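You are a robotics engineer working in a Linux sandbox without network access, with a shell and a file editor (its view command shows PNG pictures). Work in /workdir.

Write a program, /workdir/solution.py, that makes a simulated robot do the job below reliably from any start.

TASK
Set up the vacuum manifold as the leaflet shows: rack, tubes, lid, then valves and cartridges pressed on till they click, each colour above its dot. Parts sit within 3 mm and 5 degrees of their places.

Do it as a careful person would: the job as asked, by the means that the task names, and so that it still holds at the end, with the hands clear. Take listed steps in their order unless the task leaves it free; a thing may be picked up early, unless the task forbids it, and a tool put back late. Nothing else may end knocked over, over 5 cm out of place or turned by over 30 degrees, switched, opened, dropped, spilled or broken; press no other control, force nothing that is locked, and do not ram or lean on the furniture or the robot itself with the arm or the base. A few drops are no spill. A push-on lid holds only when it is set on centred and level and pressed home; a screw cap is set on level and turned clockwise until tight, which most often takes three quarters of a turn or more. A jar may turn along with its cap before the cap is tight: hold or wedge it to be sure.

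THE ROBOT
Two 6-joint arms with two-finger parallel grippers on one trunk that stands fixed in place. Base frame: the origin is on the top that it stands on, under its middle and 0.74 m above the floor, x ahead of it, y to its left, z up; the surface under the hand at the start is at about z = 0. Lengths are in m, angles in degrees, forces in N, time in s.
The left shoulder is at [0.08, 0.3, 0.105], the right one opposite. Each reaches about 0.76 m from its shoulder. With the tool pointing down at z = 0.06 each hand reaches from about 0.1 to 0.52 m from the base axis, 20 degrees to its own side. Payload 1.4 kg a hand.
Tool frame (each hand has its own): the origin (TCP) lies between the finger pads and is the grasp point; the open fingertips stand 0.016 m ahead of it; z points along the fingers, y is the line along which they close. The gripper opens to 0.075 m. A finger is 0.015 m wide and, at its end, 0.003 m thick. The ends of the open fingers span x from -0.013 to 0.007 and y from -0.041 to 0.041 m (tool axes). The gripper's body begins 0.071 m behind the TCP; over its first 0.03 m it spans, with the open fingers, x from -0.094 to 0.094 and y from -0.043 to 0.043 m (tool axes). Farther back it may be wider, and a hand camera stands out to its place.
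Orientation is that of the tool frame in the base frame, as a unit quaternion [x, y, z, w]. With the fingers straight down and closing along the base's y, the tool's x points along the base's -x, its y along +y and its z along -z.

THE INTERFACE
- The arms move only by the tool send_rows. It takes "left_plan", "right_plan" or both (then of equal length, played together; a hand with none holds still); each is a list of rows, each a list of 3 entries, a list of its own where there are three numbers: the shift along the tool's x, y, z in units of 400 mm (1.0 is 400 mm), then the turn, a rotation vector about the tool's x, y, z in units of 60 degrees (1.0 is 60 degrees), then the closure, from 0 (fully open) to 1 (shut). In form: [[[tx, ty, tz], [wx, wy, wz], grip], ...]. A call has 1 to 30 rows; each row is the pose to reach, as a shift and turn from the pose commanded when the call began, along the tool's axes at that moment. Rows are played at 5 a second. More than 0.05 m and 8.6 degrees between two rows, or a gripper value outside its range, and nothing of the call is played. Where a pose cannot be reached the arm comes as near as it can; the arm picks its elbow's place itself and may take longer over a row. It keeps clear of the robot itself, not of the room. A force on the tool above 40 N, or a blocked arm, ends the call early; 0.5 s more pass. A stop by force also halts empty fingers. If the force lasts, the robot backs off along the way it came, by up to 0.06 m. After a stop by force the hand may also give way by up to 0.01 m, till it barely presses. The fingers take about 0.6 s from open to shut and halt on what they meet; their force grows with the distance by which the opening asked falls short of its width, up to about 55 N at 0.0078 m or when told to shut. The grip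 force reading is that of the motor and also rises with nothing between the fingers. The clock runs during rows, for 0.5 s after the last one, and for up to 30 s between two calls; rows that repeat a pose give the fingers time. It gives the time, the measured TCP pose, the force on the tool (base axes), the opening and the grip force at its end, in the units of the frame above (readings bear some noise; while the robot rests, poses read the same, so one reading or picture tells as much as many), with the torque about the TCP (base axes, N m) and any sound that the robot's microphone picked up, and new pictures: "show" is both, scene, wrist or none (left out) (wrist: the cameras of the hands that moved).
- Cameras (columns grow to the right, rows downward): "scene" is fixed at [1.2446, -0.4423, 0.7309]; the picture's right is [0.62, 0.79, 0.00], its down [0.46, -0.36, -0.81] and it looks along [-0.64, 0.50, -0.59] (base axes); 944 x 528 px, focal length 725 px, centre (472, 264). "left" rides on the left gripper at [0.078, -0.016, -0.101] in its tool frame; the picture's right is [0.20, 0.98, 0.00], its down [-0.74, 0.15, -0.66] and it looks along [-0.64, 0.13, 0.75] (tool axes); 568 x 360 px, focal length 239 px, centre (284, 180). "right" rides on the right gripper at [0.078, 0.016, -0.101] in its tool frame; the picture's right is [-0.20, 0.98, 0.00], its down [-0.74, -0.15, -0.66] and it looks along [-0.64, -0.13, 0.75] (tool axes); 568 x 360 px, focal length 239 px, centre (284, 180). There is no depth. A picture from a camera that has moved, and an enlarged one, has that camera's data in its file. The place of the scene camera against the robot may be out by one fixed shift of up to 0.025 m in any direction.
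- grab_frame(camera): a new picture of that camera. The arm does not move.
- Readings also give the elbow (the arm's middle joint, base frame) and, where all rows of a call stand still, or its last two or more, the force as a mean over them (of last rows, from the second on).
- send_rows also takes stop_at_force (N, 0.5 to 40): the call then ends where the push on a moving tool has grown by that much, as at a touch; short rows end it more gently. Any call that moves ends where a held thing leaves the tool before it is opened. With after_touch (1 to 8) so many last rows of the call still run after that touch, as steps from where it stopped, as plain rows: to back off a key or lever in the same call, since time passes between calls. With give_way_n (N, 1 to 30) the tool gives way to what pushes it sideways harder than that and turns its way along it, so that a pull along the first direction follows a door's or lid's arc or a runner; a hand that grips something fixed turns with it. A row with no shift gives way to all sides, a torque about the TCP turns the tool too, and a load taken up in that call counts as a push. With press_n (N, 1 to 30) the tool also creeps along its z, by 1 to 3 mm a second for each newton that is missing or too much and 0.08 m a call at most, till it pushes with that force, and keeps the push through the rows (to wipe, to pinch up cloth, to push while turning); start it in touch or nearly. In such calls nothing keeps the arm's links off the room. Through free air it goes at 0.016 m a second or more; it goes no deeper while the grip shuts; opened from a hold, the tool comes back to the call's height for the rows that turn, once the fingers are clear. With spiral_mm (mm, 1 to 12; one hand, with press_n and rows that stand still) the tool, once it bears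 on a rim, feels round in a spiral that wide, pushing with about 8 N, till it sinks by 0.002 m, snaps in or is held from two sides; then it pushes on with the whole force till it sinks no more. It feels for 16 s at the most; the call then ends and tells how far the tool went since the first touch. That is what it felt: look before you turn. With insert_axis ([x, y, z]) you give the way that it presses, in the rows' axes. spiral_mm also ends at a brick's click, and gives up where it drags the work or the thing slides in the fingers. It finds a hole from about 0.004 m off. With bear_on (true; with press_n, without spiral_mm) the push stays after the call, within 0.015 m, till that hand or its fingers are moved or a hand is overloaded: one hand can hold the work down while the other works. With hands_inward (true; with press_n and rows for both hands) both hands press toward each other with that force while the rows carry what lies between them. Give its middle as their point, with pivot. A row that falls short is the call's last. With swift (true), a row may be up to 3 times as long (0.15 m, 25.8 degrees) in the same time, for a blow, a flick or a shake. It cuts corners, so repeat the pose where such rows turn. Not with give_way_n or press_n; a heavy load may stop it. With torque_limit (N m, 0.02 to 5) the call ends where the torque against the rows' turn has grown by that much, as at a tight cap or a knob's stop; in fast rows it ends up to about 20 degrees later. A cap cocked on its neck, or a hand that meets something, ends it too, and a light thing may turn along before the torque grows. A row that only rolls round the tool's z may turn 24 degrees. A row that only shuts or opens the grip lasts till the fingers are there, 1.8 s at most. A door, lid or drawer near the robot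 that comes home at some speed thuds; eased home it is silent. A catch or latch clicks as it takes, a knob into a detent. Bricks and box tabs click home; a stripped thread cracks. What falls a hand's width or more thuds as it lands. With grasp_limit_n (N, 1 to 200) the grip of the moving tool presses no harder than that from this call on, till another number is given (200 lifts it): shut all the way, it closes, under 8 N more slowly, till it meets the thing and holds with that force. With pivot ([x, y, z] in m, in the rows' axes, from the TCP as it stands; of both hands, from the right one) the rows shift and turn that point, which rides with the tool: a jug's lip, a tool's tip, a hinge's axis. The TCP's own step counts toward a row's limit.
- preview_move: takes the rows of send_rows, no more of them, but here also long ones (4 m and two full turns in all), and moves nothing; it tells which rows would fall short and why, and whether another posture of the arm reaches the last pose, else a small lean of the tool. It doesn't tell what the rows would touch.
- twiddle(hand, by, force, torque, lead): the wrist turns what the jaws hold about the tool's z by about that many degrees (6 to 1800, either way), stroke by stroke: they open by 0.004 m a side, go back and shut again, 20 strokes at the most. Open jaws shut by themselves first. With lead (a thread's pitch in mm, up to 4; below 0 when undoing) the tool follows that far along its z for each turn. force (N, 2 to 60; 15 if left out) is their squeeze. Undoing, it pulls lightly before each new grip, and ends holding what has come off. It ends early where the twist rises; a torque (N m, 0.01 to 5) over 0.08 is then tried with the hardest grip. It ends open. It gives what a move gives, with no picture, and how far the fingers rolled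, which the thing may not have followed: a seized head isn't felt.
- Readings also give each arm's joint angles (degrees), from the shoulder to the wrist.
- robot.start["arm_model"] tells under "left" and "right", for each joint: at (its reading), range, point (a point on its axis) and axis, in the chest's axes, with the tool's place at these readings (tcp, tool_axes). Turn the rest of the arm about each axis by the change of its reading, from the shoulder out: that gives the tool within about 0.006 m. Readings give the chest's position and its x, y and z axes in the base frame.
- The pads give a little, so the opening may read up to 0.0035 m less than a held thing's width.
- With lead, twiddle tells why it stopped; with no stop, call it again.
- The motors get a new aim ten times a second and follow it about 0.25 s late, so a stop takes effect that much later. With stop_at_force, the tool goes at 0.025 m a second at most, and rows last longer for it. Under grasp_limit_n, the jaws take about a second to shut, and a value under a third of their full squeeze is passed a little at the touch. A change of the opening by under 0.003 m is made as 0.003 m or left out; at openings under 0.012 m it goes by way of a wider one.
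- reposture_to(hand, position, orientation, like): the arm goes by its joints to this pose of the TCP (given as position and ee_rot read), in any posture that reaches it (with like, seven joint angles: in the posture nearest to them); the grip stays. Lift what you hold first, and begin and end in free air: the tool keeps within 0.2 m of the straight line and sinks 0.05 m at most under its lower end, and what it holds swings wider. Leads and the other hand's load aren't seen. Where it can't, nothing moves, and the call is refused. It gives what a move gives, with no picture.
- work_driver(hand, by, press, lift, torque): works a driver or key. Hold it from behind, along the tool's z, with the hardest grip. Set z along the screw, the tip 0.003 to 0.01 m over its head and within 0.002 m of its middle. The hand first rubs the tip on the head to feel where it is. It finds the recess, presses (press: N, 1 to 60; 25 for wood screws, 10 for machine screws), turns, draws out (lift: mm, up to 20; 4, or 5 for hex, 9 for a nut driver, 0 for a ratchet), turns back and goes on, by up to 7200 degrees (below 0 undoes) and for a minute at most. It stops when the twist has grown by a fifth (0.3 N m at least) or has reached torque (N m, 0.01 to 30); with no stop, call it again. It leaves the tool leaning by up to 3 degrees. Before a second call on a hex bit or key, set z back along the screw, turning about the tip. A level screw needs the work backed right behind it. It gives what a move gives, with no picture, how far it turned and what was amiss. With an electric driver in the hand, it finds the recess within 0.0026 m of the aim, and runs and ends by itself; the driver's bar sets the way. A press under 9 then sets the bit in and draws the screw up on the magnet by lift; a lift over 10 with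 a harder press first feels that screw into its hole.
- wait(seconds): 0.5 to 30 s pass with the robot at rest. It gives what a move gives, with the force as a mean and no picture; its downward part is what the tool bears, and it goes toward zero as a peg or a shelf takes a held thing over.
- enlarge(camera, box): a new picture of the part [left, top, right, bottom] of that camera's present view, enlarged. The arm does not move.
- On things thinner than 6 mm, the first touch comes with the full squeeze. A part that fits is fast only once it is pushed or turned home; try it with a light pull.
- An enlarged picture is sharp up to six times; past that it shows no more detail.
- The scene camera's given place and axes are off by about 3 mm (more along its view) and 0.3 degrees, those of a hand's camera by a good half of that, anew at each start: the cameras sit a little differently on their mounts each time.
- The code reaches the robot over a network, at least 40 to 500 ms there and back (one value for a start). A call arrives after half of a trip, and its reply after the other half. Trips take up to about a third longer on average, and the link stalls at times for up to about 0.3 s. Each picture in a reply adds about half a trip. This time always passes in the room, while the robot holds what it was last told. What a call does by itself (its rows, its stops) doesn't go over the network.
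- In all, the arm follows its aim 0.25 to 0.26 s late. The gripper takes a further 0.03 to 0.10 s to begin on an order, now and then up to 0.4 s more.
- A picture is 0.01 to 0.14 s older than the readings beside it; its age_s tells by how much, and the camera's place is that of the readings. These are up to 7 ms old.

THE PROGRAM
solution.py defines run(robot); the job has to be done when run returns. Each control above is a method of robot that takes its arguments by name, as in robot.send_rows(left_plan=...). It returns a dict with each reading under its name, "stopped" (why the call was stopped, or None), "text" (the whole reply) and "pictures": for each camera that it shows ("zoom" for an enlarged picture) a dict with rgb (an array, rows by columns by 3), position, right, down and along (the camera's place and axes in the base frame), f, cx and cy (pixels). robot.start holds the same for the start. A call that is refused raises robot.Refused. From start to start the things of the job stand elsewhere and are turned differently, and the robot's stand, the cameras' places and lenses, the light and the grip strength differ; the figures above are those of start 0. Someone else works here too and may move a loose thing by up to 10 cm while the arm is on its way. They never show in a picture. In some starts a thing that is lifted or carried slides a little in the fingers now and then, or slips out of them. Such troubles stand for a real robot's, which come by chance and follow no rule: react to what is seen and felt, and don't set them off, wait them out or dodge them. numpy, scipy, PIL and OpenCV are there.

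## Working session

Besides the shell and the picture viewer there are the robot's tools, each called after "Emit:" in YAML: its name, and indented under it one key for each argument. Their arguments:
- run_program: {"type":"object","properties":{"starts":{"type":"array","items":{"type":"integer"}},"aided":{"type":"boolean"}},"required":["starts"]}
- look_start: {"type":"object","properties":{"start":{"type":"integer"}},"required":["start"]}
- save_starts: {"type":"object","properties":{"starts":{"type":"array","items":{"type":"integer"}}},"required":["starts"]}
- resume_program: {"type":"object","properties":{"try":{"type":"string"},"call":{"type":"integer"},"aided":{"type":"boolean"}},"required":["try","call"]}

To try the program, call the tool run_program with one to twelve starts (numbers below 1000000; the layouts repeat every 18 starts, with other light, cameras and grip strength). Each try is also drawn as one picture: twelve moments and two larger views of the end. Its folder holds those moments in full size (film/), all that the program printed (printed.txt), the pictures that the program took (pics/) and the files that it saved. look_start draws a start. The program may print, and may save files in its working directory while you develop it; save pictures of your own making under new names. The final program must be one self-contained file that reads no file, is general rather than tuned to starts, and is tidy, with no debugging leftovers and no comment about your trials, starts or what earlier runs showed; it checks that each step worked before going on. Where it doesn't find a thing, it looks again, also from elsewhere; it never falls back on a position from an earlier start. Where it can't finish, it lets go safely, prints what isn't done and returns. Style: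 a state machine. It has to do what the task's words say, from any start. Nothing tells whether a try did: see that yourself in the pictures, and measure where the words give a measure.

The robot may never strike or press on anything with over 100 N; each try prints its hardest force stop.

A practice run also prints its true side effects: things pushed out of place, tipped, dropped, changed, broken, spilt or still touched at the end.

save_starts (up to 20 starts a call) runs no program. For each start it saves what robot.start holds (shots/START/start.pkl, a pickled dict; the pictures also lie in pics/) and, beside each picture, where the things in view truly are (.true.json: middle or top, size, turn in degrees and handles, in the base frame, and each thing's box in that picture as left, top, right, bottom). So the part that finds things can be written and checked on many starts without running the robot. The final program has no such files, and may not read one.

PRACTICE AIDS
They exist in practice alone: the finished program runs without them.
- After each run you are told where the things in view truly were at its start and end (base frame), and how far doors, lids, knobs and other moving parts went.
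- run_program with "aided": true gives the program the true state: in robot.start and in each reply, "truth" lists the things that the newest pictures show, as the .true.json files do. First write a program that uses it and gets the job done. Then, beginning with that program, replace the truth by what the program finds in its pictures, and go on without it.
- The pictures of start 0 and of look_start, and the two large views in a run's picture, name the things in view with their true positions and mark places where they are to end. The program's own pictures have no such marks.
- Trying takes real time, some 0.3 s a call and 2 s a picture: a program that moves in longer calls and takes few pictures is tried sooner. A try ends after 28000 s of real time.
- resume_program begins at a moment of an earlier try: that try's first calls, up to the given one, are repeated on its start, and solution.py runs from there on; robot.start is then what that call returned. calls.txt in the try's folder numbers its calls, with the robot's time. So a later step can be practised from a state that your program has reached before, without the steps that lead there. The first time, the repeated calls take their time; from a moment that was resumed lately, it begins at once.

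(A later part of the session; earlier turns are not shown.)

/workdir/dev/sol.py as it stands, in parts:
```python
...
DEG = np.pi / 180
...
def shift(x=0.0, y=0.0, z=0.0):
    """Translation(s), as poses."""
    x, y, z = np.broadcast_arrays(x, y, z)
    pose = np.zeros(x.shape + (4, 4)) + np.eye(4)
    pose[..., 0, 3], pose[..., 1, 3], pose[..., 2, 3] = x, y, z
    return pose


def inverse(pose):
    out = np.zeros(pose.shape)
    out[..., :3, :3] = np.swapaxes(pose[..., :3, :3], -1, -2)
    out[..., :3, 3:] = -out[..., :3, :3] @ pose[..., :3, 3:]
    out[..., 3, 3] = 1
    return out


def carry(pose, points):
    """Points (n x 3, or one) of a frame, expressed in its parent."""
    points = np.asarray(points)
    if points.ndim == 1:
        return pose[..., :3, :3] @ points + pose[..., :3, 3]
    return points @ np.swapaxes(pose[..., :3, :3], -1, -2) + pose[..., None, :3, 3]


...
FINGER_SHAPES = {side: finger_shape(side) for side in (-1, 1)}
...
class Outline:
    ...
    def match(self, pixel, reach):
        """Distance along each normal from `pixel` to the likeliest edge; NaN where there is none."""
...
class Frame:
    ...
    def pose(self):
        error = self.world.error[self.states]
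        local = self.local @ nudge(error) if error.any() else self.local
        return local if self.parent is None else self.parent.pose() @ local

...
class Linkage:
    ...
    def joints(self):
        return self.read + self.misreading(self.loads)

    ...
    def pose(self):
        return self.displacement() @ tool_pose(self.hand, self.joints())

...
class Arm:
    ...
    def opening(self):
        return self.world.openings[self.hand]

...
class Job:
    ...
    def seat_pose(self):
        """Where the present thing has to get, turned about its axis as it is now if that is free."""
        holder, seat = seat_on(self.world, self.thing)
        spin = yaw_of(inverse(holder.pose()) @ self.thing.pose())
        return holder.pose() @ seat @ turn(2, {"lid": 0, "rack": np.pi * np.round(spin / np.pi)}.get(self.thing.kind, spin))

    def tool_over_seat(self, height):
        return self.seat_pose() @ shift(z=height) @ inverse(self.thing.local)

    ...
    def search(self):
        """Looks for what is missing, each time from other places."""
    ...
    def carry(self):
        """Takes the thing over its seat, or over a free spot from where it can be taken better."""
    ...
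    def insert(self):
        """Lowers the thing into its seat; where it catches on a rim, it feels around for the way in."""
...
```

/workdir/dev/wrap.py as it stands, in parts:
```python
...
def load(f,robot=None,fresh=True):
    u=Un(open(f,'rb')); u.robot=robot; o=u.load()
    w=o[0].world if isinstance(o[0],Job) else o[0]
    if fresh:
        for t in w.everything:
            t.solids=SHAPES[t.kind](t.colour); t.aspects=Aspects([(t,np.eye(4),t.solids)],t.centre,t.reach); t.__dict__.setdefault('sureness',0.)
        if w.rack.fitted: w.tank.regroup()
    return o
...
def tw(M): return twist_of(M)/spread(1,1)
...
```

```bash
cd /workdir; cat src/50_find.py
```

```text
# ---------------------------------------------------------------------------------------------
# Finding things, and keeping track of them
# ---------------------------------------------------------------------------------------------

WORK_AREA = np.array([[-0.05, -0.33], [0.85, 0.42]])
NEARBY, ANYWHERE = 0.14, 2.0
SURE = 150.0
RESTING = spread((0.25, 0.25, 0.02), (0.01, 0.01, 0.12))
GRIPPED = spread(0.15, 0.3)
SLIDING = spread((2, 0, 2), (0, 4, 0))
SEATED = {"rack": spread((1.2, 1.2, 0.3), (0.1, 0.1, 0.6)), "lid": spread((1, 1, 0.6), (0.2, 0.1, 0.5)),
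          "tube": spread((0.8, 0.8, 0.3), 0.8), "valve": spread((0.2, 0.2, 0.7), 0.5),
          "cartridge": spread((0.4, 0.4, 0.7), 0.8)}
STEADY_LEANS = {"tube": (0.0, 90 * DEG), "valve": (0.0, 90 * DEG, np.pi), "cartridge": (0.0, 87.3 * DEG)}
PROPPED_LEANS = (65 * DEG, 77 * DEG, 101 * DEG)


def in_work_area(points):
    return ((points[..., :2] > WORK_AREA[0]) & (points[..., :2] < WORK_AREA[1])).all(-1)


def distances(shapes, points, within=0.05):
    """Distance from each point to the bench or the nearest hard solid; exact only up to `within`."""
    every = points.reshape(-1, 3)
    out = np.minimum(every[:, 2], within)
    low, high = every.min(0) - within, every.max(0) + within
    for _, pose, solids in shapes:
        hard = [solid for solid in solids if solid.hard]
        centres, reaches = carry(pose, np.array([s.centre for s in hard])), np.array([[s.reach] for s in hard])
        close = ((centres + reaches > low) & (centres - reaches < high)).all(1)
        if close.any():
            local = carry(inverse(pose), every)
            for solid in itertools.compress(hard, close):
                near = np.flatnonzero(norm(local - solid.centre) < solid.reach + out)
                out[near] = np.minimum(out[near], solid.distance(local[near]))
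    return out.reshape(points.shape[:-1])


def climb(merit, pose, axes, covariance, rounds=6, count=140):
    """Improves a pose by drawing twists (in the given axes) ever closer around the best ones."""
    random, mean = np.random.default_rng(1), np.zeros(6)
    for left in range(rounds, 0, -1):
        twists = random.multivariate_normal(mean, covariance, count, method="eigh", check_valid="ignore")
        twists[0] = mean
        elite = twists[np.argsort(-merit(axes @ nudge(twists) @ inverse(axes) @ pose, left / rounds))[:count // 10]]
        mean, covariance = elite[:count // 30].mean(0), np.cov(elite.T) + 0.12 * covariance
    best = axes @ nudge(mean) @ inverse(axes) @ pose
    return merit(best[None], 0.0)[0], best


def seat_on(world, thing, colour=None):
    """The thing that a thing belongs on, and its pose there."""
    if thing.kind == "rack":
        return world.tank, shift(z=TANK_FLOOR)
    if thing.kind == "lid":
        return world.tank, shift(z=TANK_RIM - LID_SEAT)
    colour = colour or thing.colour
    if thing.kind == "tube":
        facing = np.sign(world.rack.pose()[:3, 0] @ world.tank.pose()[:3, 0])
        return world.rack, shift(facing * PORT_X[colour], 0, RACK_FLOOR)
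    if thing.kind == "valve":
        return world.lid, shift(PORT_X[colour], 0, LID_TOP - TIP)
    return world.parts["valve", colour], shift(z=LENGTH["valve"] - TIP)


def sockets(world, thing):
    """Each known place that is made to take a thing, as its holder and the thing's pose there."""
    seats = []
    if thing.colour:
        depth = RAIL_TOP["valve"] - TIP if thing.kind == "valve" else BOARD_TOP
        seats += [(world.stand, seat) for seat in shift(SLOT_X, SLOT_Y[thing.kind], depth)]
        seats += [seat_on(world, thing, colour) for colour in COLOURS]
    elif thing.kind in ("rack", "lid"):
        seats += [(world.tank, seat_on(world, thing)[1] @ turn(2, yaw)) for yaw in (0, np.pi)]
    return [(holder, holder.pose() @ seat) for holder, seat in seats if holder.known and lean_of(holder.pose()) < 0.2]


def freedom(thing, pose):
    """How far a pose from a search may be off, in the base's axes."""
    if thing.kind in ("rack", "lid"):
        return spread((3, 3, 1.5), (1.2, 1.2, 2))
    if not thing.colour:
        return spread(thing.reach / MM / 30 * np.array([1, 1, 0]), (0, 0, 2))
    if np.abs(lean_of(pose) - np.array(STEADY_LEANS[thing.kind])).min() < 1.2 * DEG:
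        return spread((1.5, 1.5, 0), (0, 0, 6 * np.sin(lean_of(pose))))
    return spread(1.5, (4, 4, 6))


def suppose(thing, parent, pose):
    """Puts a thing where a search suggests."""
    if parent is thing.world.bench:
        thing.put(pose, 1.5 * freedom(thing, pose) + spread(0.15, 0.4 if thing.colour else 0.02))
    elif isinstance(parent, Thing):
        thing.put(pose, SEATED[thing.kind], parent, pose)
    else:
        thing.put(pose, SLIDING + GRIPPED, parent, parent.pose())
    for member in set(thing.family()) - {thing}:
        member.loosen(SEATED[member.kind])


class Finder:
    """Searches the present views for things that the model lacks."""

    def __init__(self, world, views):
        self.world, self.views = world, views
        self.backdrops = [Backdrop(view, world.shapes(view.camera)) for view in views]

    def evidence(self, thing, poses, blur_mm=0.0, count=Aspects.COUNT):
        """Sums for, against and at best (first axis), over plain and coloured points (second axis)."""
        sums = np.zeros((3, 2, len(poses)))
        for backdrop in self.backdrops:
            for part in np.array_split(np.arange(len(poses)), len(poses) * count // 40000 + 1):
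                *terms, coloured = backdrop.weigh(thing, poses[part], blur_mm, count)
                sums[:, :, part] += [[(term * ~coloured).sum(1), (term * coloured).sum(1)] for term in terms]
        return sums

    def support(self, thing, poses, blur_mm=0.0, count=Aspects.COUNT):
        """By how much the thing would explain the views better, and by how much it could at best."""
        pro, against, shown = self.evidence(thing, poses, blur_mm, count)
        gain = pro - against
        if thing.kind in ("cartridge", "lid"):
            return np.minimum(gain.sum(0), 0.15 * gain.sum(0) + 4 * gain.min(0)), shown.sum(0)
        return gain.sum(0), shown.sum(0)

    def unrest(self, thing, poses):
        """A penalty for poses in which a thing would float, or sink into something."""
        skin = thing.skin[::max(len(thing.skin) // 45, 1)]
        gaps = distances(self.world.still_shapes([thing]), carry(poses, skin), 0.02) / MM
        if not thing.colour:
            return np.maximum(-gaps.min(1) - 5, 0) * 0.08
        upper = skin[:, 2] > thing.centre[2] + 4 * MM
        afloat = np.where(np.abs(poses[:, 2, 2]) > 0.95, gaps.min(1), np.maximum(gaps[:, upper].min(1), gaps[:, ~upper].min(1)))
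        return (np.maximum(afloat - 1.5, 0) + np.maximum(-gaps.min(1) - 1.5, 0)) * 0.08

    @staticmethod
    def large_seeds(thing):
        low, high = WORK_AREA + (((0.8, 0.35), (0.2, -0.15)) if thing.kind == "leaflet" else ((0.2, 0.1), (-0.05, -0.03)))
        span = {"rack": np.pi, "board": np.pi / 2, "leaflet": np.pi / 3}.get(thing.kind, 2 * np.pi)
        x, y, yaw = grid(np.arange(low[0], high[0], 0.02), np.arange(low[1], high[1], 0.02),
                         np.arange(-span / 2, span / 2, 15 * DEG))
        return flat(x, y, BOARD_TOP / 2 if thing.kind in ("rack", "lid") else 0.0, yaw)

    def part_seeds(self, thing, count=1500):
        """Standing and lying poses that put a part's coloured band on pixels that nothing explains."""
        random, paint, seeds = np.random.default_rng(2), PAINT[thing.colour], [np.zeros((0, 4, 4))]
        for backdrop in self.backdrops:
            view, behind = backdrop.view, backdrop.points()
            explained = ndimage.binary_dilation((backdrop.paint == paint).reshape(-1, backdrop.rows)).ravel()
            row, column = np.nonzero(view.classes(1)[..., paint::VEILED].max(-1) > 150)
            cell = backdrop.cell(column, row)
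            veiled = backdrop.classes()[cell] >= VEILED
            free = ~explained[cell] & ~np.isin(backdrop.paint[cell], (PAINT["unknown"], PAINT["hand"], PAINT["paper"]))
            free &= (veiled | (view.classes(1)[row, column, paint] > 150)) & (backdrop.rays[cell, 2] < -0.2)
            if free.sum() < 6:
                continue
            pick = random.choice(np.flatnonzero(free), count)
            rays = view.rays(np.column_stack([column[pick], row[pick]]))
            leans = random.choice(3 * STEADY_LEANS[thing.kind][thing.kind != "valve":] + PROPPED_LEANS, count)
            poses = turn(2, random.uniform(0, 2 * np.pi, count)) @ turn(1, leans)
            ground = np.choose(random.integers(3, size=count), [0, BOARD_TOP, behind[cell[pick], 2]])
            band = carry(poses, thing.solids[0].centre)
            height = ground - carry(poses, thing.skin)[..., 2].min(1) + band[:, 2]
            eye = view.pose[:3, 3]
            poses[:, :3, 3] = eye + rays * ((height - eye[2]) / rays[:, 2])[:, None] - band
            seeds.append(poses[in_work_area(poses[:, :3, 3])])
        return np.concatenate(seeds)

    def levelled(self, thing, pose):
        """A part that nearly lies flat, laid flat on what is under it."""
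        lying, middle = STEADY_LEANS[thing.kind][1], carry(pose, thing.centre)
        if abs(lean_of(pose) - lying) * thing.reach > 4 * MM:
            return pose
        level = flat(*middle, np.arctan2(pose[1, 2], pose[0, 2])) @ turn(1, lying) @ shift(*-thing.centre)
        drops = carry(level, thing.skin)[:, 2].min() - np.array([0, BOARD_TOP])
        level = shift(z=-drops[np.abs(drops).argmin()]) @ level
        sunk = distances(self.world.still_shapes([thing]), carry(level, thing.skin)).min() < -1.5 * MM
        return pose if sunk or np.abs(drops).min() > 5 * MM else level

    def candidates(self, thing, radius, loose):
        """The best places of a thing within a radius of its last one, as (merit, parent, pose), the best first."""
        blur_mm, last, held = 3 if thing.colour else 10, thing.pose(), self.world.in_hand(thing)

        def near(poses):
            return norm((carry(poses, thing.centre) - carry(last, thing.centre))[..., :2]) < (radius if thing.parent else ANYWHERE)

        def merit(poses, coarseness):
            gains, bests = self.support(thing, poses, 0.6 * blur_mm * coarseness ** 2, Aspects.COUNT if thing.kind == "board" else 120)
            if held:
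                slips = twist_of(inverse(thing.parent.pose()) @ poses @ inverse(thing.local)) / (SLIDING + GRIPPED)
                return gains - 0.2 * bests - 0.03 * norm(slips)
            return gains - 0.2 * bests - self.unrest(thing, poses)

        def improve(pose):
            return climb(merit, pose, shift(*carry(pose, thing.centre)), np.diag((2.2 * freedom(thing, pose)) ** 2))

        if held:
            value, pose = climb(merit, last, thing.parent.pose(), np.diag((3 * SLIDING) ** 2), 8, 300)
            return [(value, thing.parent, pose)]
        found = []
        for holder, pose in (socket for socket in sockets(self.world, thing) if near(socket[1])):
            (gain,), (shown,) = self.support(thing, pose[None])
            found.append((1.3 * gain - 0.2 * shown, holder, pose))
        if not loose:
            return sorted(found, key=lambda entry: -entry[0])
        seeds = self.part_seeds(thing) if thing.colour else self.large_seeds(thing)
        seeds = seeds[near(seeds)]
        if len(seeds):
            seeds = seeds[np.argsort(-self.support(thing, seeds, blur_mm, 45)[0])[:500]]
            seeds = seeds[np.argsort(-merit(seeds, 1.0))]
        if thing.parent is self.world.bench:
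            seeds = np.concatenate([last[None], seeds])
        for _ in range(5):
            if not len(seeds):
                break
            value, pose = improve(seeds[0])
            if thing.colour and freedom(thing, seeds[0]).all():
                value, pose = improve(self.levelled(thing, pose))
            found.append((value * (0.78 if freedom(thing, pose).all() else 1), self.world.bench, pose))
            ends = carry(seeds, thing.centre + thing.reach * np.array([[-1], [1]]) * (UP if thing.colour else (1, 0, 0)))
            seeds = seeds[norm((ends - ends[0]) * (1, 1, 5)).max(1) > 0.7 * thing.reach]
        return sorted(found, key=lambda entry: -entry[0])

    def try_out(self, thing, parent, pose):
        """Fits a thing from a pose on.  Gives the filter's result and a merit, which is zero for a poor fit."""
        suppose(thing, parent, pose)
        reaches = (2.5, 1.5, 1, 1) if thing.colour else (7, 5, 3, 2, 1.5, 1)
        posterior, tally = self.world.fit(self.views, reaches, thing.family())
        (gain,), (shown,) = self.support(thing, thing.pose()[None])
        fitting, count = edge_counts(tally.values(), thing.family())
        if fitting > 0.45 * count + 40 and self.agreement(thing) > 0.5:
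            gain = max(gain, 0.21, 0.31 * shown)
        traced = fitting > (0.4 * count + 2 if thing.colour else least_share(thing) * count + 15) or thing.kind == "leaflet"
        good = traced and gain > max(0.2, 0.3 * shown)
        return posterior, gain * (0.5 + fitting / (count + 4)) * good

    def find(self, thing, radius, loose):
        """Puts a thing into the model if it is found in a socket or, with `loose`, anywhere else."""
        world, candidates, merits = self.world, self.candidates(thing, radius, loose), []
        mark, last = world.mark(), thing.pose()
        for value, parent, pose in candidates[:3]:
            if value > (max(0.04, 0.7 * candidates[0][0]) if merits else -0.2):
                merits.append(self.try_out(thing, parent, pose)[1] * max(value, 0.04))
                world.rewind(mark)
        thing.known = False
        world.aim(self.views)
        if max(merits, default=0) > 0:
            world.accept(self.try_out(thing, *candidates[np.argmax(merits)][1:])[0])
            same, turned = (norm(carry(pose, thing.skin) - carry(last, thing.skin)) for pose in both_ways(thing))
            thing.sureness *= np.sign((turned - same).mean()) * (min(same.mean(), turned.mean()) < 30 * MM)

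    def include(self, thing):
        for backdrop, member in itertools.product(self.backdrops, thing.family()):
            backdrop.add(member.pose(), member.solids)

    def agreement(self, thing):
        """The share of a known thing that has its colours in the views; near one if little of it shows."""
        pro, _, shown = self.evidence(thing, thing.pose()[None])[:, 1 if thing.colour else 0:, 0].sum(1)
        return (pro + 0.15) / (shown + 0.15)


def edge_counts(tallies, things):
    """How many edges of some things fit, and how many there are."""
    return sum((tally[thing] for tally in tallies for thing in things if thing in tally), np.zeros(2))


def edge_share(tallies, things):
    """The share of edges that fit; a fair one if there are few."""
    fitting, count = edge_counts(tallies, things)
    return (fitting + 20) / (count + 27)


def least_share(thing):
    """The share of a thing's edges that has to fit.  Half of a plain board's fit even if it is off."""
    return 0.7 if thing.kind == "board" else 0.45


def both_ways(thing):
    """A thing's pose, and the one with its ends swapped that looks much the same."""
    swap = shift(z=2 * thing.solids[0].centre[2]) @ turn(1, np.pi) if thing.colour else turn(2, np.pi)
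    return thing.pose(), thing.pose() @ swap


def weigh_both_ways(world, views, thing):
    """Adds what the views say about which way round a thing is, and turns it if they speak for that."""
    poses, middle = both_ways(thing), thing.middle()
    for view in (view for view in views if carry(inverse(view.pose), middle)[2] > 0.08):
        steps = np.linspace(-1.3, 1.3, 64) * thing.reach * view.scale(middle)
        pixels = np.rint(view.project(middle) + np.stack(grid(steps, steps), -1)).astype(int)
        pixels = pixels[view.inside(pixels)]
        others = [shape for shape in world.shapes(view.camera) if shape[0] is not thing]
        for sign, pose in zip((1, -1), poses):
            kinds = Hits(others + [(thing, pose, thing.solids)], view.pose[:3, 3], view.rays(pixels)).classes()
            chances = view.classes()[pixels[:, 1], pixels[:, 0], kinds] / 255
            thing.sureness += sign * chances.sum() * min(steps[1] - steps[0], 2) ** 2 / 4
    if thing.sureness < 0:
        thing.put(poses[1], freedom(thing, poses[1]) / 2)
        thing.sureness *= -1


def pull_in(world, views, things):
    """Where a hand's camera seems too far off for matching edges, sets the error states by a coarse search.
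    Tells whether that was so."""
    wanted, anchor, moved = {}, world.bench, False
    for view in views:
        camera, axes = world.cameras[view.camera], shift(*carry(view.pose, 0.25 * UP))
        if camera in wanted or view.camera == "scene":
            wanted.setdefault(camera, inverse(view.pose) @ anchor.pose())
            continue
        backdrop = Backdrop(view, [shape for shape in world.shapes(view.camera) if shape[0] not in things])
        shown = [thing for thing in things if backdrop.weigh(thing, thing.pose()[None])[2].sum() > 0.15]
        covariance = 2 * world.doubt(things[0], camera, axes) + np.diag(spread(2, 0.3) ** 2)

        def merit(moves, coarseness):
            weighed = [backdrop.weigh(thing, moves @ thing.pose(), 12 * coarseness ** 2, 100) for thing in shown]
            twists = twist_of(inverse(axes) @ moves @ axes)
            surprise = (twists @ np.linalg.inv(covariance) * twists).sum(1)
            return sum((pro - against).sum(1) for pro, against, _, _ in weighed) - 0.015 * surprise

        value, move = climb(merit, np.eye(4), axes, covariance, 8, 300)
        better = value > 1.15 * merit(np.eye(4)[None], 0.0)[0] + 0.2
        wanted[camera] = inverse(view.pose) @ (move if better else np.eye(4)) @ anchor.pose()
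        moved |= better
    jacobian = np.vstack([world.relative_jacobian(things[0], camera, np.eye(4)) for camera in wanted])
    noise = np.diag(np.tile(spread(0.2, 0.03) ** 2, len(wanted)))
    gain = world.covariance @ jacobian.T @ np.linalg.inv(jacobian @ world.covariance @ jacobian.T + noise)
    first = inverse(anchor.pose()) @ things[0].pose()
    for _ in range(3):
        moves = np.array([camera.pose() @ seen @ first @ inverse(things[0].pose()) for camera, seen in wanted.items()])
        world.error += gain @ twist_of(moves).ravel()
    return moved


def track(world, views, guess=0.0):
    """Fits the known things to views, but for views from a hand that won't fit at all."""
    landmarks = [thing for thing in world.things() if not world.in_hand(thing) and thing is not world.leaflet]
    fits = []
    for coarse in (False, True):
        world.guess(views, guess)
        if not coarse or landmarks and views and pull_in(world, views, landmarks):
            fits.append((*world.fit(views), world.error.copy()))
    posterior, tally, error = max(fits, key=lambda fit: edge_counts(fit[1].values(), world.things()) @ (1, -0.3))
    world.guess(views, error)
    sound = [view for view in views if view.camera == "scene" or edge_share([tally[view]], landmarks) > 0.4]
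    return (posterior, tally) if sound == views else track(world, sound, guess)


def seek(world, views, radii, plausible):
    """Searches for things, each within its radius; a plausible one that isn't found stays where it was.
    A loose tube shows little but its band, which other parts have too, so it is the last to be looked for."""
    finder, found = Finder(world, views), []
    tubes = [(thing, True) for thing in radii if thing.kind == "tube"]
    for thing, loose in [(thing, thing.kind != "tube") for thing in radii] + tubes:
        rivals = [part for part in world.parts.values() if part.colour == thing.colour and part is not thing]
        if thing.known or (thing, loose) in tubes and not thing.parent and not all(part.known for part in rivals):
            continue
        finder.find(thing, radii[thing], loose)
        if thing.known:
            found.append(thing)
        elif loose and thing in plausible:
            thing.known = all(norm(part.band() - thing.band()) > 12 * MM for part in rivals if part in found)
        if thing.known:
            finder.include(thing)
    return found


def observe(world, views, sought=(), radius=NEARBY):
    """Brings the model up to date with present views.  Sought things are searched for anew, and so is any
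    loose thing that isn't where it was; one that is plainly gone becomes unknown.  Gives the things found."""
    for thing in world.things():
        if world.in_hand(thing):
            thing.loosen(SLIDING / 4, thing.parent.pose())
        elif thing.parent is world.bench:
            thing.loosen(RESTING, shift(*thing.middle()))
    mark, (posterior, tally) = world.mark(), track(world, views)
    finder = Finder(world, list(tally))
    agreement = {thing: finder.agreement(thing) for thing in world.things()}
    mistakable = [part.colour for part in sought if part.kind == "cartridge" and not part.parent]
    doubted = [thing for thing in world.things() if thing in sought or not thing.fitted and (
        agreement[thing] < 0.5 or thing.colour in mistakable and thing.parent is world.bench
        or min(edge_share(tally.values(), thing.family()), *(edge_share([seen], thing.family()) + 0.08 for seen in tally.values())) < least_share(thing))]
    for thing in doubted:
        thing.known = False
    world.accept(track(world, list(tally))[0] if doubted else posterior)
    world.aim(views)
    radii = {thing: radius if thing in sought else NEARBY for thing in world.everything if thing in sought or thing in doubted}
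    found = seek(world, views, radii, [thing for thing in doubted if agreement[thing] > 0.4 or world.in_hand(thing)])
    if found:
        world.guess(views, world.rewind(mark, found))
        for thing in found:
            suppose(thing, thing.parent, thing.pose())
        world.accept(track(world, views, world.error.copy())[0])
    for thing in world.things():
        if thing.kind in ("tank", "lid", "valve") and thing.parent is world.bench and thing.sureness < SURE:
            weigh_both_ways(world, views, thing)
    return found
```

```bash
cd /workdir; cat dev/wrap.py; cat tmp/lg.py; cat tmp/tr.sh; cat tmp/sum.py; ls runs; ls runs/016* | head -30
```

```text
import os; os.environ['OPENBLAS_NUM_THREADS']='1'
import pickle,time,traceback,sys
from rec import Rec
import sol
from sol import *
cv2.setNumThreads(1)
np.set_printoptions(precision=1,suppress=True,linewidth=200)
class Pk(pickle.Pickler):
    def persistent_id(s,o): return 'robot' if isinstance(o,Rec) else None
    def reducer_override(s,o):
        if isinstance(o,Aspects): return Aspects,([],o.centre,o.reach)
        return NotImplemented
class Un(pickle.Unpickler):
    robot=None
    def persistent_load(s,k): return s.robot
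def dump(o,f):
    with open(f,'wb') as g: Pk(g).dump(o)
def load(f,robot=None,fresh=True):
    u=Un(open(f,'rb')); u.robot=robot; o=u.load()
    w=o[0].world if isinstance(o[0],Job) else o[0]
    if fresh:
        for t in w.everything:
            t.solids=SHAPES[t.kind](t.colour); t.aspects=Aspects([(t,np.eye(4),t.solids)],t.centre,t.reach); t.__dict__.setdefault('sureness',0.)
        if w.rack.fitted: w.tank.regroup()
    return o
def show(t):
    P=t.pose(); p=t.parent; return '%s@%s %s l%.1f y%.1f'%(t.name,getattr(p,'name','hand' if t.world.in_hand(t) else 'bench'),t.middle()*1000,lean_of(P)/DEG,(np.arctan2(P[1,2],P[0,2]) if t.colour else yaw_of(P))/DEG)
def tw(M): return twist_of(M)/spread(1,1)
class Stop(BaseException): pass
def main(robot,resume=None,stop=None,limit=3600,setbacks=6,setup=None):
    r=Rec(robot); os.makedirs('snap',exist_ok=True); t0=time.time(); n0=0
    sol.print=lambda *a:(r.say('!!',*a),print(*a))
    if resume: job,name=load(f'/workdir/runs/{resume[0]}/snap/s{resume[1]}.pkl',r)
    else: job=Job(r); name='survey'
    if resume and len(resume)>2: name=resume[2]
    if setup: setup(job)
    w=job.world
    ov=Eyes.view
    def view(s,c,p):
        v=ov(s,c,p); v.src=(c,{k:(cv2.imencode('.png',np.asarray(x),[cv2.IMWRITE_PNG_COMPRESSION,1])[1] if k=='rgb' else x) for k,x in p.items()},PAINT_RGB[1]/np.median(s.bench_colours[c] or [PAINT_RGB[1]],0)); return v
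    Eyes.view=view
    ob=sol.observe
    def observe(w,views,sought=(),*a):
        dump((w,[v.src for v in views],list(sought),*a),f'snap/o{r.n}.pkl'); t=time.process_time()
        before={t:(t.known,t.middle(),t.local) for t in w.everything}; hands={h:w.hands[h].pose() for h in SIDES}
        out=ob(w,views,sought,*a); s=''
        for th,(k,m,l) in before.items():
            if k and not th.known: s+=' LOST '+th.name+';'
            elif th.known and w.in_hand(th): s+=' inhand %s;'%tw(th.local@inverse(l))
            elif th.known and (not k or norm(th.middle()-m)>0.003) and r.n>14: s+=' '+show(th)+';'
        h=job.arm.hand if job.arm else 'left'
        r.say('  look %.1fs'%(time.process_time()-t),h,'hand',(w.hands[h].pose()-hands[h])[:3,3]*1000,s); return out
    sol.observe=observe
    os_=Arm.settle
    def settle(s,*a,**k):
        n=r.n; m=os_(s,*a,**k); r.say('  settle %.1f in %d'%(m,r.n-n)); return m
    Arm.settle=settle
    op=Arm.press
    def press(s,F,*a):
        op(s,F,*a); r.say('  press',F,'height %.1f'%(job.height_over_seat()*1000))
    Arm.press=press
    def wrapstate(nm,f):
        def g(self):
            if not os.path.exists(f'snap/s{r.n}.pkl'): dump((job,nm),f'snap/s{r.n}.pkl')
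            th=job.thing; s=''
            if th and nm in('insert','press','release','back_out'): s='off %s'%tw(inverse(job.seat_pose())@th.pose())
            if th and nm=='grasp':
                G=inverse(job.stance.pose)@job.stance.tool; s='%s %s slant %.0f at %s open %.0f cost %.1f q %s'%(show(th),job.arm.hand,np.arctan2(-G[2,0],-G[2,2])/DEG,G[:3,3]*1000,job.stance.opening*1000,job.stance.cost,(w.joints_for(job.arm.hand,job.stance.tool)/DEG).round())
            if nm=='carry': s='w %.1f'%(job.arm.opening()*1000)
            r.say(nm.upper(),th.name if th and nm=='reach' else '',s,'(real %.0f cpu %.0f)'%(time.time()-t0,time.process_time()) if nm=='choose' else '')
            if (stop and stop(job,nm)) or time.time()-t0>limit or (nm=='recover' and job.count('dev',t0)>setbacks) or os.path.exists('/workdir/STOP'): raise Stop()
            return f(self)
        return g
    names=list(vars(Job)); 
    for nm in names[names.index('survey'):names.index('leave')+1]: setattr(Job,nm,wrapstate(nm,getattr(Job,nm)))
    try: job.run(getattr(job,name))
    except Stop: r.say('stopped by dev')
    except Exception: r.say(traceback.format_exc()); print('CRASH')
    r.say('END',[t.name for t in w.everything if t.fitted],'real %.0f cpu %.0f'%(time.time()-t0,time.process_time()))
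    dump((job,'end'),'snap/end.pkl')
import pickle,sys,glob
import numpy as np
np.set_printoptions(precision=1,suppress=True,linewidth=200)
def log(run):
    a,b=run.split('_'); f=open(f'/workdir/runs/{int(a):03d}_start{b}/log.stream','rb'); L=[]
    while True:
        try: L.append(pickle.load(f))
        except Exception: return L
if __name__=='__main__':
    L=log(sys.argv[1]); names=sys.argv[4:]
    for e in L[int(sys.argv[2]):int(sys.argv[3])+1]:
        r=e['r']; T={t['name']:t for t in r.get('truth') or []}
        print(e['n'],e['name'],[k for k in e['kw'] if k!='box'],r.get('heard'),r.get('stopped'),[ (n,np.array(T[k]['centre'])*1000,T[k].get('tilt')) for n in names for k in T if k.startswith(n.split()[0]) and k.endswith(n.split()[-1])])
# usage: tr.sh 16_7 A B
d=/workdir/runs/$(printf %03d ${1%_*})_start${1#*_}
awk -F'[][ ]' -v a=$2 -v b=$3 '$2>=a&&$2<=b' $d/trace.txt | grep -vE "${4:-zzz}|\] (CHOOSE|VERIFY|RECOVER|SURVEY|ALIGN)" | sed 's/ [0-9]*s\]/]/; s/  */ /g; s/(the readings.*//; s/; the commanded.*//' | cut -c1-210
import sys,glob,re,collections
for d in sorted(glob.glob(f'/workdir/runs/{int(sys.argv[1]):03d}_start*'),key=lambda d:int(d.split('start')[1])):
    t=open(d+'/trace.txt').read(); c=collections.Counter(re.findall(r'\] ([A-Z_]{4,}) ',t)); s=int(d.split('start')[1])
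    print(s,'L%d'%(s%18),' '.join(f'{k.lower()}:{c[k]}' for k in 'SEARCH REACH INSPECT GRASP LAY_DOWN SET_DOWN ALIGN BACK_OUT PRESS RECOVER RELEASE'.split() if c[k]),'lost',t.count('LOST'),t.strip().split('\n')[-1].split(']')[-1])
    for l in re.findall(r'\[(\d+) \d+s\] (?:!! )?(Setback.{0,90}|BACK_OUT.*|Traceback|SET_DOWN|INSPECT|The .*can.*)',t)[:int(sys.argv[2]) if len(sys.argv)>2 else 12]: print('      ',*l)
002_start0
003_start1
003_start2
004_start1
004_start13
004_start2
004_start3
004_start8
004_start9
005_start0
005_start13
005_start3
005_start9
006_start18
006_start20
006_start22
006_start23
006_start25
006_start26
006_start27
006_start28
006_start29
006_start30
006_start32
006_start35
007_start3
008_start3
009_start10
009_start14
009_start17
010_start14
011_start14
012_start14
013_start14
014_start0
014_start1
014_start14
014_start15
014_start16
014_start5
015_start11
015_start2
015_start3
015_start4
015_start7
015_start8
016_start10
016_start11
016_start12
016_start13
016_start17
016_start6
016_start7
016_start9
runs/016_start10:
calls.txt
film
film.png
log.stream
pics
printed.txt
snap
solution.py
trace.txt

runs/016_start11:
calls.txt
film
film.png
log.stream
pics
printed.txt
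snap
solution.py
trace.txt

runs/016_start12:
calls.txt
film
film.png
log.stream
pics
printed.txt
snap
```

```bash
cd /workdir; df -h . | tail -1; sh tmp/tr.sh 16_7 350 412; python3 tmp/lg.py 16_7 372 392 "red valve" "manifold lid" | cut -c1-260
```

```text
/dev/vda        252G  8.1G   74G  10% /
[353] look 3.3s left hand [0.2 0. 0.5] 
[353] REACH red valve 
[358] look 2.8s left hand [-0.3 0.8 -1.1] 
[358] GRASP red valve@bench [203. -96.5 14.6] l0.6 y-7.7 left slant 54 at [-5.2 -0. 21.3] open 34 cost 0.6 q [-83. 16. 123. 2. -39. -39.] 
[359] settle 0.4 in 1
[360] settle 0.6 in 0
[362] CARRY w 14.9 
[367] look 1.0s left hand [ 0. -1.1 0.2] inhand [-1.1 0. 0.4 -0. 1.3 -0. ];
[372] settle 0.8 in 4
[375] look 1.0s left hand [ 0.2 -0.8 -0.2] inhand [-0.1 -0. -0.5 0. -0.4 -0. ];
[376] settle 0.8 in 1
[376] PRESS off [-0.4 0.3 13.6 -0. 0.1 0. ] 
[378] press 25.0 height 3.6
[379] press 28.0 height 2.3
[380] press 31.0 height 2.3
[381] press 34.0 height 2.2
[382] press 37.0 height 2.3
[382] BACK_OUT off [ 0.5 -0.9 2.3 -0.7 -0.6 -0. ] 
[383] CARRY w 14.9 
[384] LAY_DOWN 
[386] look 0.3s left hand [ 1.5 -0.5 0.5] inhand [ 0.1 0. 0.2 0. 0. -0. ];
[390] REACH red valve 
[393] look 1.2s left hand [-2.2 -0.4 1.2] red valve@bench [196.1 321.3 7.9] l90.0 y-75.2;
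[393] REACH red valve 
[396] look 1.0s left hand [-0.2 0.3 0.6] 
[396] GRASP red valve@bench [196.2 321.2 8. ] l90.0 y-75.2 left slant 60 at [-10.5 0. 23.8] open 34 cost 1.1 q [-32. 4. 141. 59. -19. 39.] 
[396] settle 0.3 in 0
[399] settle 2.0 in 2
[401] CARRY w 14.9 
[405] look 4.6s left hand [-0.2 -1. 0.4] tank@bench [468.1 17.5 62.3] l0.1 y-12.2; lid@tank [446.3 22.3 125.2] l0.8 y-12.7; rack@tank [443.8 23.1 62.1] l0.0 y168.2; red tube@rack [378.6 36. 67.1] l0.7 y-144.9; 
[405] BACK_OUT off [ 31.4 -20.5 23.6 -0.4 0.6 0. ] 
[406] CARRY w 14.6 
[411] look 1.4s left hand [ 0.1 -0.2 -0.3] inhand [-0. 0. 0.1 -0. 0.2 0. ];
372 send_rows ['left_plan'] None None [('red valve', array([381.,  -1., 172.]), 1), ('manifold lid', array([446.,   1., 125.]), 0)]
373 grab_frame ['camera'] None None [('red valve', array([381.,  -1., 172.]), 1), ('manifold lid', array([446.,   1., 125.]), 0)]
374 enlarge ['camera'] None None [('red valve', array([381.,  -1., 172.]), 1), ('manifold lid', array([446.,   1., 125.]), 0)]
375 enlarge ['camera'] None None [('red valve', array([381.,  -1., 172.]), 1), ('manifold lid', array([446.,   1., 125.]), 0)]
376 send_rows ['left_plan'] None None [('red valve', array([380.,   0., 171.]), 1), ('manifold lid', array([446.,   1., 125.]), 0)]
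377 send_rows ['left_plan'] None None [('red valve', array([382.,  -1., 165.]), 2), ('manifold lid', array([448.,   0., 125.]), 0)]
378 send_rows ['left_plan', 'swift'] None None [('red valve', array([381.,  -1., 161.]), 1), ('manifold lid', array([448.,   0., 125.]), 0)]
379 send_rows ['left_plan', 'swift'] None None [('red valve', array([381.,   0., 160.]), 1), ('manifold lid', array([447.,   0., 125.]), 0)]
380 send_rows ['left_plan', 'swift'] None None [('red valve', array([381.,   0., 160.]), 1), ('manifold lid', array([447.,   0., 125.]), 0)]
381 send_rows ['left_plan', 'swift'] None None [('red valve', array([381.,  -1., 160.]), 1), ('manifold lid', array([447.,   0., 125.]), 0)]
382 send_rows ['left_plan', 'swift'] None None [('red valve', array([381.,  -1., 160.]), 1), ('manifold lid', array([447.,   0., 125.]), 0)]
383 send_rows ['left_plan'] None None [('red valve', array([382.,   1., 175.]), 1), ('manifold lid', array([446.,   1., 133.]), 5)]
384 send_rows ['left_plan'] None None [('red valve', array([192., 322.,  39.]), 89), ('manifold lid', array([433.,  22., 125.]), 0)]
385 grab_frame ['camera'] None None [('red valve', array([192., 322.,  39.]), 89), ('manifold lid', array([433.,  22., 125.]), 0)]
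386 enlarge ['camera'] None None [('red valve', array([192., 322.,  39.]), 89), ('manifold lid', array([433.,  22., 125.]), 0)]
387 send_rows ['left_plan'] None None [('red valve', array([190., 323.,  11.]), 89), ('manifold lid', array([433.,  22., 125.]), 0)]
388 send_rows ['left_plan'] None None [('red valve', array([190., 323.,  11.]), 89), ('manifold lid', array([433.,  22., 125.]), 0)]
389 send_rows ['left_plan'] None None [('red valve', array([185., 321.,   8.]), 90), ('manifold lid', array([433.,  22., 125.]), 0)]
390 send_rows ['left_plan'] None None [('red valve', array([185., 321.,   8.]), 90), ('manifold lid', array([433.,  22., 125.]), 0)]
391 send_rows ['left_plan'] None None [('red valve', array([185., 321.,   8.]), 90), ('manifold lid', array([433.,  22., 125.]), 0)]
392 grab_frame ['camera'] None None [('red valve', array([185., 321.,   8.]), 90), ('manifold lid', array([433.,  22., 125.]), 0)]
```

```bash
cd /workdir/tmp; cat > pr.py <<'E'
import sys,glob,re; sys.path.insert(0,'/workdir/dev')
from wrap import *
for R in sys.argv[1:]:
  for d in sorted(glob.glob(f'/workdir/runs/{int(R):03d}_start*')):
    T=open(d+'/trace.txt').read().split('\n')
    for i,l in enumerate(T):
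        m=re.match(r'\[(\d+) \d+s\] PRESS',l)
        if not m: continue
        n=int(m[1]); hs=[]
        for k in T[i+1:]:
            if 'press' in k: hs.append(k.split()[-1])
            elif re.search(r'\] [A-Z]{4}',k): break
        job,_=load(f'{d}/snap/s{n}.pkl',fresh=False); th=job.thing; G=inverse(th.local); w=job.world; h=job.arm.hand
        tool=job.tool_over_seat(0); S=job.seat_pose()
        tips=np.vstack([carry(tool@shift(y=s*job.arm.opening()/2),FINGER_SHAPES[s][0].corners) for s in(-1,1)])
        low=carry(inverse(S),tips)[:,2].min()*1000-8
        print(d.split('/')[-1],n,th.name[:12].ljust(12),h[0],'slant %3.0f'%(np.arccos(-tool[2,2])/DEG*np.sign(tool[2,0])),'tcp z %.1f'%(G[2,3]*1000),'low %4.1f'%low,'q',(w.arms[h].joints()/DEG).round(),'off',tw(inverse(S)@th.pose())[[0,1,3,4]],hs,k.split()[2])
E
python3 pr.py 14 15 16 > pr.txt; grep -c . pr.txt; grep -E "', '|BACK" pr.txt; echo; grep -v -E "', '|BACK" pr.txt | grep valve | head -50
```

```text
144
014_start1 478 blue cartrid l slant -59 tcp z 28.3 low  8.1 q [-28.  53.  27.  45.   1.  -0.] off [-3.4 -0.3 -0.6  3. ] ['6.8', '6.7'] BACK_OUT
015_start2 352 blue valve   l slant -91 tcp z 21.4 low  6.6 q [-21.  64.  42. -17.  32.  -1.] off [ 0.  -0.6  0.1  0. ] ['None', 'None', '0.2'] RELEASE
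015_start2 428 green valve  l slant -90 tcp z 18.2 low  3.6 q [-24.  50.  69. -29.  24.  -0.] off [ 0.4 -0.3  0.  -0.4] ['None', 'None', '5.5'] RELEASE
015_start2 467 yellow valve r slant -83 tcp z 18.5 low  5.0 q [ 25.  30.  94. -27.   6.   2.] off [-0.   0.2  0.4  0.2] ['None', 'None', '-0.8'] RELEASE
015_start2 514 red valve    r slant -91 tcp z 17.6 low  3.0 q [ 27.  23. 113. -46.   7.   1.] off [ 0.6  0.6  0.2 -0.1] ['None', 'None', '-0.7'] RELEASE
015_start2 542 blue cartrid l slant -90 tcp z 24.7 low 10.1 q [-22.  62.  38.  -9.  28.   0.] off [ 0.1 -0.2  0.2  0.3] ['None', 'None', '-0.7'] RELEASE
015_start2 598 green cartri l slant -89 tcp z 23.9 low  9.3 q [-24.  48.  64. -21.  25.   0.] off [-0.1  0.3 -0.1  0.4] ['None', 'None', '-0.9'] RELEASE
015_start2 655 yellow cartr r slant -89 tcp z 22.6 low  8.1 q [ 24.  29.  96. -33.   4.   1.] off [-0.3 -0.4  0.1  0.4] ['None', 'None', '-1.5'] RELEASE
015_start2 686 red cartridg l slant -89 tcp z 24.2 low  9.8 q [-33.  29.  97. -34.   6.  -0.] off [ 0.1  0.2  0.1 -0.2] ['None', 'None', '-1.0'] RELEASE
015_start7 350 yellow valve l slant -49 tcp z 25.0 low  2.6 q [-38.  11.  91.  30.   1.   1.] off [-0.2  0.   0.2  0. ] ['3.6', '-0.3'] RELEASE
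015_start7 379 red valve    l slant -54 tcp z 20.5 low -0.7 q [-43.   0. 107.  19.  -2.  -1.] off [-0.2  0.2  0.3  0.3] ['3.7', '2.1'] BACK_OUT
015_start7 400 red valve    l slant -54 tcp z 21.0 low -0.2 q [-43.   0. 107.  19.  -4.  -3.] off [-0.8 -0.4  0.1 -0.7] [] BACK_OUT
015_start7 418 red valve    l slant -57 tcp z 21.6 low  1.1 q [-43.  -1. 108.  17.  -2.  -1.] off [-1.8  0.2  0.2  1. ] [] BACK_OUT
015_start7 436 red valve    l slant -58 tcp z 21.9 low  1.6 q [-43.  -2. 111.  14.  -2.  -1.] off [-2.4 -0.1  0.5  0.6] ['0.6'] BACK_OUT
015_start7 451 red valve    l slant -58 tcp z 20.9 low  0.5 q [-43.  -2. 113.  11.  -2.  -1.] off [-0.3  0.1  0.1 -0.3] ['7.2', '6.8'] BACK_OUT
016_start11 436 blue valve   r slant -53 tcp z 20.5 low -1.0 q [23. 31. 68. 28.  3.  3.] off [ 0.1  0.5  0.2 -0.3] ['2.0', '1.8', '1.9'] RECOVER
016_start11 459 blue valve   r slant -54 tcp z 20.3 low -1.2 q [23. 31. 67. 29.  1. -0.] off [-0.5  1.6 -0.3 -0.1] ['-1.2', '-1.8', '-1.9'] RECOVER
016_start6 352 blue valve   l slant -94 tcp z 19.5 low  4.4 q [-17.  45.  80. -39.  33.  -2.] off [ 0.4  0.1  0.3 -0.7] ['6.5', '-1.0'] RELEASE
016_start6 466 red valve    l slant -51 tcp z 19.9 low -2.0 q [-33.  28.  71.  30.  -3.  -2.] off [-0.4 -0.2 -0.1 -0.5] ['3.3', '3.3', '3.4'] RECOVER
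016_start6 499 red valve    l slant -80 tcp z 22.8 low  8.5 q [-33.  15. 111. -25.  -3.  -0.] off [ 0.1 -0.5 -0.1  0.6] ['3.5', '-0.6'] RELEASE
016_start7 376 red valve    l slant -54 tcp z 20.1 low -1.2 q [-43.   0. 108.  18.  -3.  -2.] off [-0.4  0.3 -0.   0.1] ['3.6', '2.3', '2.3', '2.2', '2.3'] BACK_OUT
016_start7 416 red valve    l slant -60 tcp z 22.2 low  2.3 q [-40. -12. 122.  10.   0.   1.] off [ 0.3 -0.1  0.5  0. ] ['4.0', '-0.4'] RELEASE

014_start0 386 red valve    l slant -89 tcp z 18.5 low  4.0 q [-14.  42.  81. -31.  35.   0.] off [-0.1  0.   0.1  0. ] ['0.4'] RELEASE
014_start0 415 yellow valve l slant -53 tcp z 24.5 low  2.8 q [-26.  45.  44.  39.  -6.  -4.] off [-0.4  0.7  0.2  0. ] ['-0.6'] RELEASE
014_start0 457 green valve  r slant -89 tcp z 17.6 low  3.2 q [ 35.  29. 102. -39.   4.   1.] off [0.  0.  0.2 0.5] ['0.8'] RELEASE
014_start0 488 blue valve   r slant -53 tcp z 24.8 low  3.1 q [37. 34. 62. 32.  4.  4.] off [-0.6 -0.3 -0.1 -0.2] ['0.5'] RELEASE
014_start1 315 blue valve   r slant -60 tcp z 28.9 low  8.8 q [27. 45. 48. 29. -3. -1.] off [-0.5 -0.   0.2  0.2] ['-0.2'] RELEASE
014_start1 352 green valve  l slant -53 tcp z 25.6 low  4.0 q [-29.  40.  53.  35.   0.  -1.] off [ 0.2  0.1 -0.5  0.1] ['0.5'] RELEASE
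014_start1 410 yellow valve l slant -89 tcp z 16.5 low  2.1 q [-31.  18. 118. -43.   0.  -0.] off [ 0.8  1.4 -0.1  0.8] ['0.5'] RELEASE
014_start1 443 red valve    l slant -53 tcp z 24.4 low  2.9 q [-34.  20.  83.  26.  -4.  -4.] off [-0.4  0.5 -0.5  0.7] ['0.4'] RELEASE
014_start15 330 blue valve   r slant -89 tcp z 18.2 low  3.9 q [ 17.  49.  67. -24. -44.  -1.] off [-0.3 -0.6  0.3  0.2] ['-0.3'] RELEASE
014_start15 363 green valve  r slant -54 tcp z 22.9 low  1.4 q [28. 53. 30. 45. -3. -1.] off [ 0.9  0.4 -0.2  1.4] ['-0.9'] RELEASE
014_start15 396 yellow valve r slant -54 tcp z 25.9 low  4.6 q [29. 35. 60. 32. -1.  1.] off [-0.1 -0.3  0.2  0.9] ['-0.6'] RELEASE
014_start15 425 red valve    l slant -53 tcp z 21.5 low -0.1 q [-33.  32.  66.  30.  -3.  -2.] off [-0.2 -0.3  0.2  0. ] ['0.5'] RELEASE
014_start16 414 blue valve   r slant -82 tcp z 18.9 low  5.1 q [ 24.  38.  80. -19. -16.  -2.] off [-0.   0.4 -0.2  0.7] ['-0.2'] RELEASE
014_start16 446 green valve  l slant -91 tcp z 19.3 low  4.6 q [-20.  29. 104. -42.  30.  -1.] off [ 0.  -1.   0.1  0.8] ['-0.6'] RELEASE
014_start16 479 yellow valve r slant -55 tcp z 24.9 low  3.7 q [33. 33. 64. 30.  2.  3.] off [ 0.3 -0.6  0.5  1.4] ['-0.3'] RELEASE
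014_start16 507 red valve    l slant -54 tcp z 24.1 low  2.6 q [-33.  18.  86.  25.  -3.  -3.] off [-0.2  0.3 -0.2  0.8] ['0.5'] RELEASE
014_start5 335 blue valve   l slant -90 tcp z 16.9 low  2.3 q [-25.  40.  84. -33.   5.  -0.] off [-0.2 -0.4  0.1  0.8] ['-0.2'] RELEASE
014_start5 370 green valve  r slant -53 tcp z 25.2 low  3.6 q [24. 50. 35. 43. -6. -5.] off [-0.  -0.1 -0.4 -0.7] ['-0.2'] RELEASE
014_start5 403 yellow valve r slant -55 tcp z 24.2 low  2.9 q [26. 34. 63. 31.  5.  4.] off [-0.4 -0.2  0.3  1.8] ['-0.4'] RELEASE
014_start5 436 red valve    r slant -93 tcp z 18.0 low  3.0 q [ 27.  17. 123. -51.   7.  -0.] off [ 0.4 -0.1  0.1  1. ] ['0.1'] RELEASE
015_start3 274 blue valve   l slant -90 tcp z 17.6 low  3.0 q [-14.  40.  84. -34.  35.  -0.] off [ 0.1  0.3 -0.1 -0.1] ['-0.2'] RELEASE
015_start3 310 green valve  l slant -55 tcp z 23.2 low  2.2 q [-23.  39.  54.  32.   7.   4.] off [ 0.3 -0.  -0.5  0. ] [] RECOVER
015_start3 362 yellow valve r slant -91 tcp z 16.7 low  2.1 q [ 36.  31. 101. -41.   5.   2.] off [-0.  -0.3  0.1 -0. ] ['2.1'] RELEASE
015_start3 391 red valve    l slant -54 tcp z 25.0 low  3.6 q [-28.  18.  84.  25.   2.   2.] off [-0.2  0.   0.4  0.8] ['-0.7'] RELEASE
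015_start4 280 blue valve   r slant -91 tcp z 16.1 low  1.4 q [ 20.  48.  71. -29. -40.   0.] off [ 0.4 -0.1 -0.3  0.7] ['-0.6'] RELEASE
015_start4 313 green valve  l slant -52 tcp z 28.4 low  6.6 q [-26.  43.  47.  38.   4.   1.] off [ 0.3 -0.2 -0.3 -0.7] ['-0.4'] RELEASE
015_start4 345 yellow valve r slant -49 tcp z 24.9 low  2.4 q [32. 41. 48. 43.  1.  2.] off [ 0.1 -0.2  0.   0.3] ['-0.3'] RELEASE
015_start4 376 red valve    l slant -53 tcp z 25.4 low  3.8 q [-33.  26.  75.  28.  -2.  -2.] off [ 0.2 -0.   0.3  0.5] ['-0.4'] RELEASE
015_start7 290 blue valve   l slant -55 tcp z 25.1 low  4.0 q [-34.  23.  80.  22.  -3.  -3.] off [-0.4 -0.  -0.2  0.5] ['-0.3'] RELEASE
015_start7 321 green valve  r slant -47 tcp z 25.7 low  2.9 q [36. 22. 77. 34.  4.  5.] off [-0.1 -0.4  0.2 -0.3] ['-0.1'] RELEASE
015_start7 483 red valve    l slant -90 tcp z 20.7 low  6.1 q [-44.  -5. 146. -50.  -4.   0.] off [ 0.  -0.3  0.4 -0.4] ['-0.7'] RELEASE
015_start8 272 red valve    r slant -55 tcp z 22.6 low  1.5 q [18. 34. 65. 27. -2. -1.] off [ 0.3 -0.4  0.  -0.1] ['-0.4'] RELEASE
015_start8 303 yellow valve r slant -53 tcp z 25.9 low  4.5 q [21. 35. 60. 33. -7. -4.] off [ 0.   0.   0.3 -0.1] ['0.1'] RELEASE
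015_start8 336 green valve  r slant -52 tcp z 23.5 low  1.8 q [26. 36. 59. 33. -4. -2.] off [ 0.3 -0.2  0.5 -0.8] ['-0.6'] RELEASE
015_start8 373 blue valve   l slant -91 tcp z 17.8 low  3.0 q [-27.  29. 105. -45.   3.  -1.] off [ 0.2  0.3 -0.   0.1] ['0.0'] RELEASE
016_start10 265 blue valve   r slant -53 tcp z 24.4 low  2.8 q [28. 46. 43. 38. -2. -2.] off [-0.8 -0.3 -0.3  0.1] ['-0.0'] RELEASE
016_start10 296 green valve  l slant -55 tcp z 23.5 low  2.3 q [-31.  30.  69.  26.  -1.  -0.] off [ 0.5 -0.2  0.3 -0.1] ['0.7'] RELEASE
016_start10 330 red valve    l slant -53 tcp z 25.8 low  4.3 q [-35.  16.  88.  24.   5.   3.] off [ 0.5 -0.2  0.2  0.1] ['0.6'] RELEASE
016_start11 341 red valve    r slant -91 tcp z 16.9 low  2.3 q [ 33.  37.  90. -37.   3.   1.] off [-0.   0.3  0.4  0.5] ['-0.8'] RELEASE
016_start11 371 yellow valve r slant -54 tcp z 24.5 low  3.1 q [29. 46. 42. 38. -0.  1.] off [-0.2 -0.1  0.1 -0.4] ['-0.0'] RELEASE
016_start11 405 green valve  r slant -54 tcp z 25.6 low  4.1 q [25. 37. 57. 33. -4. -2.] off [ 0.5 -0.2 -0.  -0.6] ['0.2'] RELEASE
016_start11 496 blue valve   r slant -60 tcp z 24.3 low  4.2 q [23. 24. 82. 14.  2.  1.] off [ 0.5 -0.3 -0.1 -0.5] ['0.4'] RELEASE
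016_start12 291 red valve    l slant -84 tcp z 18.8 low  5.2 q [-25.  52.  56. -11.  25.   2.] off [ 0.   0.1 -0.1  1. ] ['0.7'] RELEASE
016_start12 324 yellow valve r slant -56 tcp z 25.2 low  4.2 q [24. 42. 50. 33.  3.  2.] off [ 0.1 -0.4 -0.1  0.4] ['-0.0'] RELEASE
016_start12 351 green valve  r slant -54 tcp z 25.5 low  4.0 q [24. 32. 65. 30. -5. -3.] off [-0.2  0.3  0.2  0.2] ['0.5'] RELEASE
016_start12 386 blue valve   l slant -53 tcp z 24.3 low  2.7 q [-35.  34.  63.  30.   5.   2.] off [ 0.  -0.3  0.3 -0.6] ['-0.2'] RELEASE
016_start13 298 blue valve   r slant -55 tcp z 23.6 low  2.4 q [27. 48. 39. 39. -1. -0.] off [0.3 0.1 0.2 0. ] ['0.4'] RELEASE
016_start13 329 green valve  r slant -54 tcp z 24.2 low  2.9 q [30. 35. 62. 30. -0.  0.] off [-0.1  0.2  0.1  0.1] ['-0.4'] RELEASE
016_start13 379 yellow valve r slant -61 tcp z 23.5 low  3.6 q [33. 21. 87. 13.  2.  1.] off [ 0.   0.2 -0.1  0.1] ['0.2'] RELEASE
016_start13 414 red valve    l slant -54 tcp z 25.6 low  4.1 q [-35.  19.  85.  22.  -3.  -5.] off [ 0.9 -0.  -0.7 -0.8] ['-0.0'] RELEASE
```

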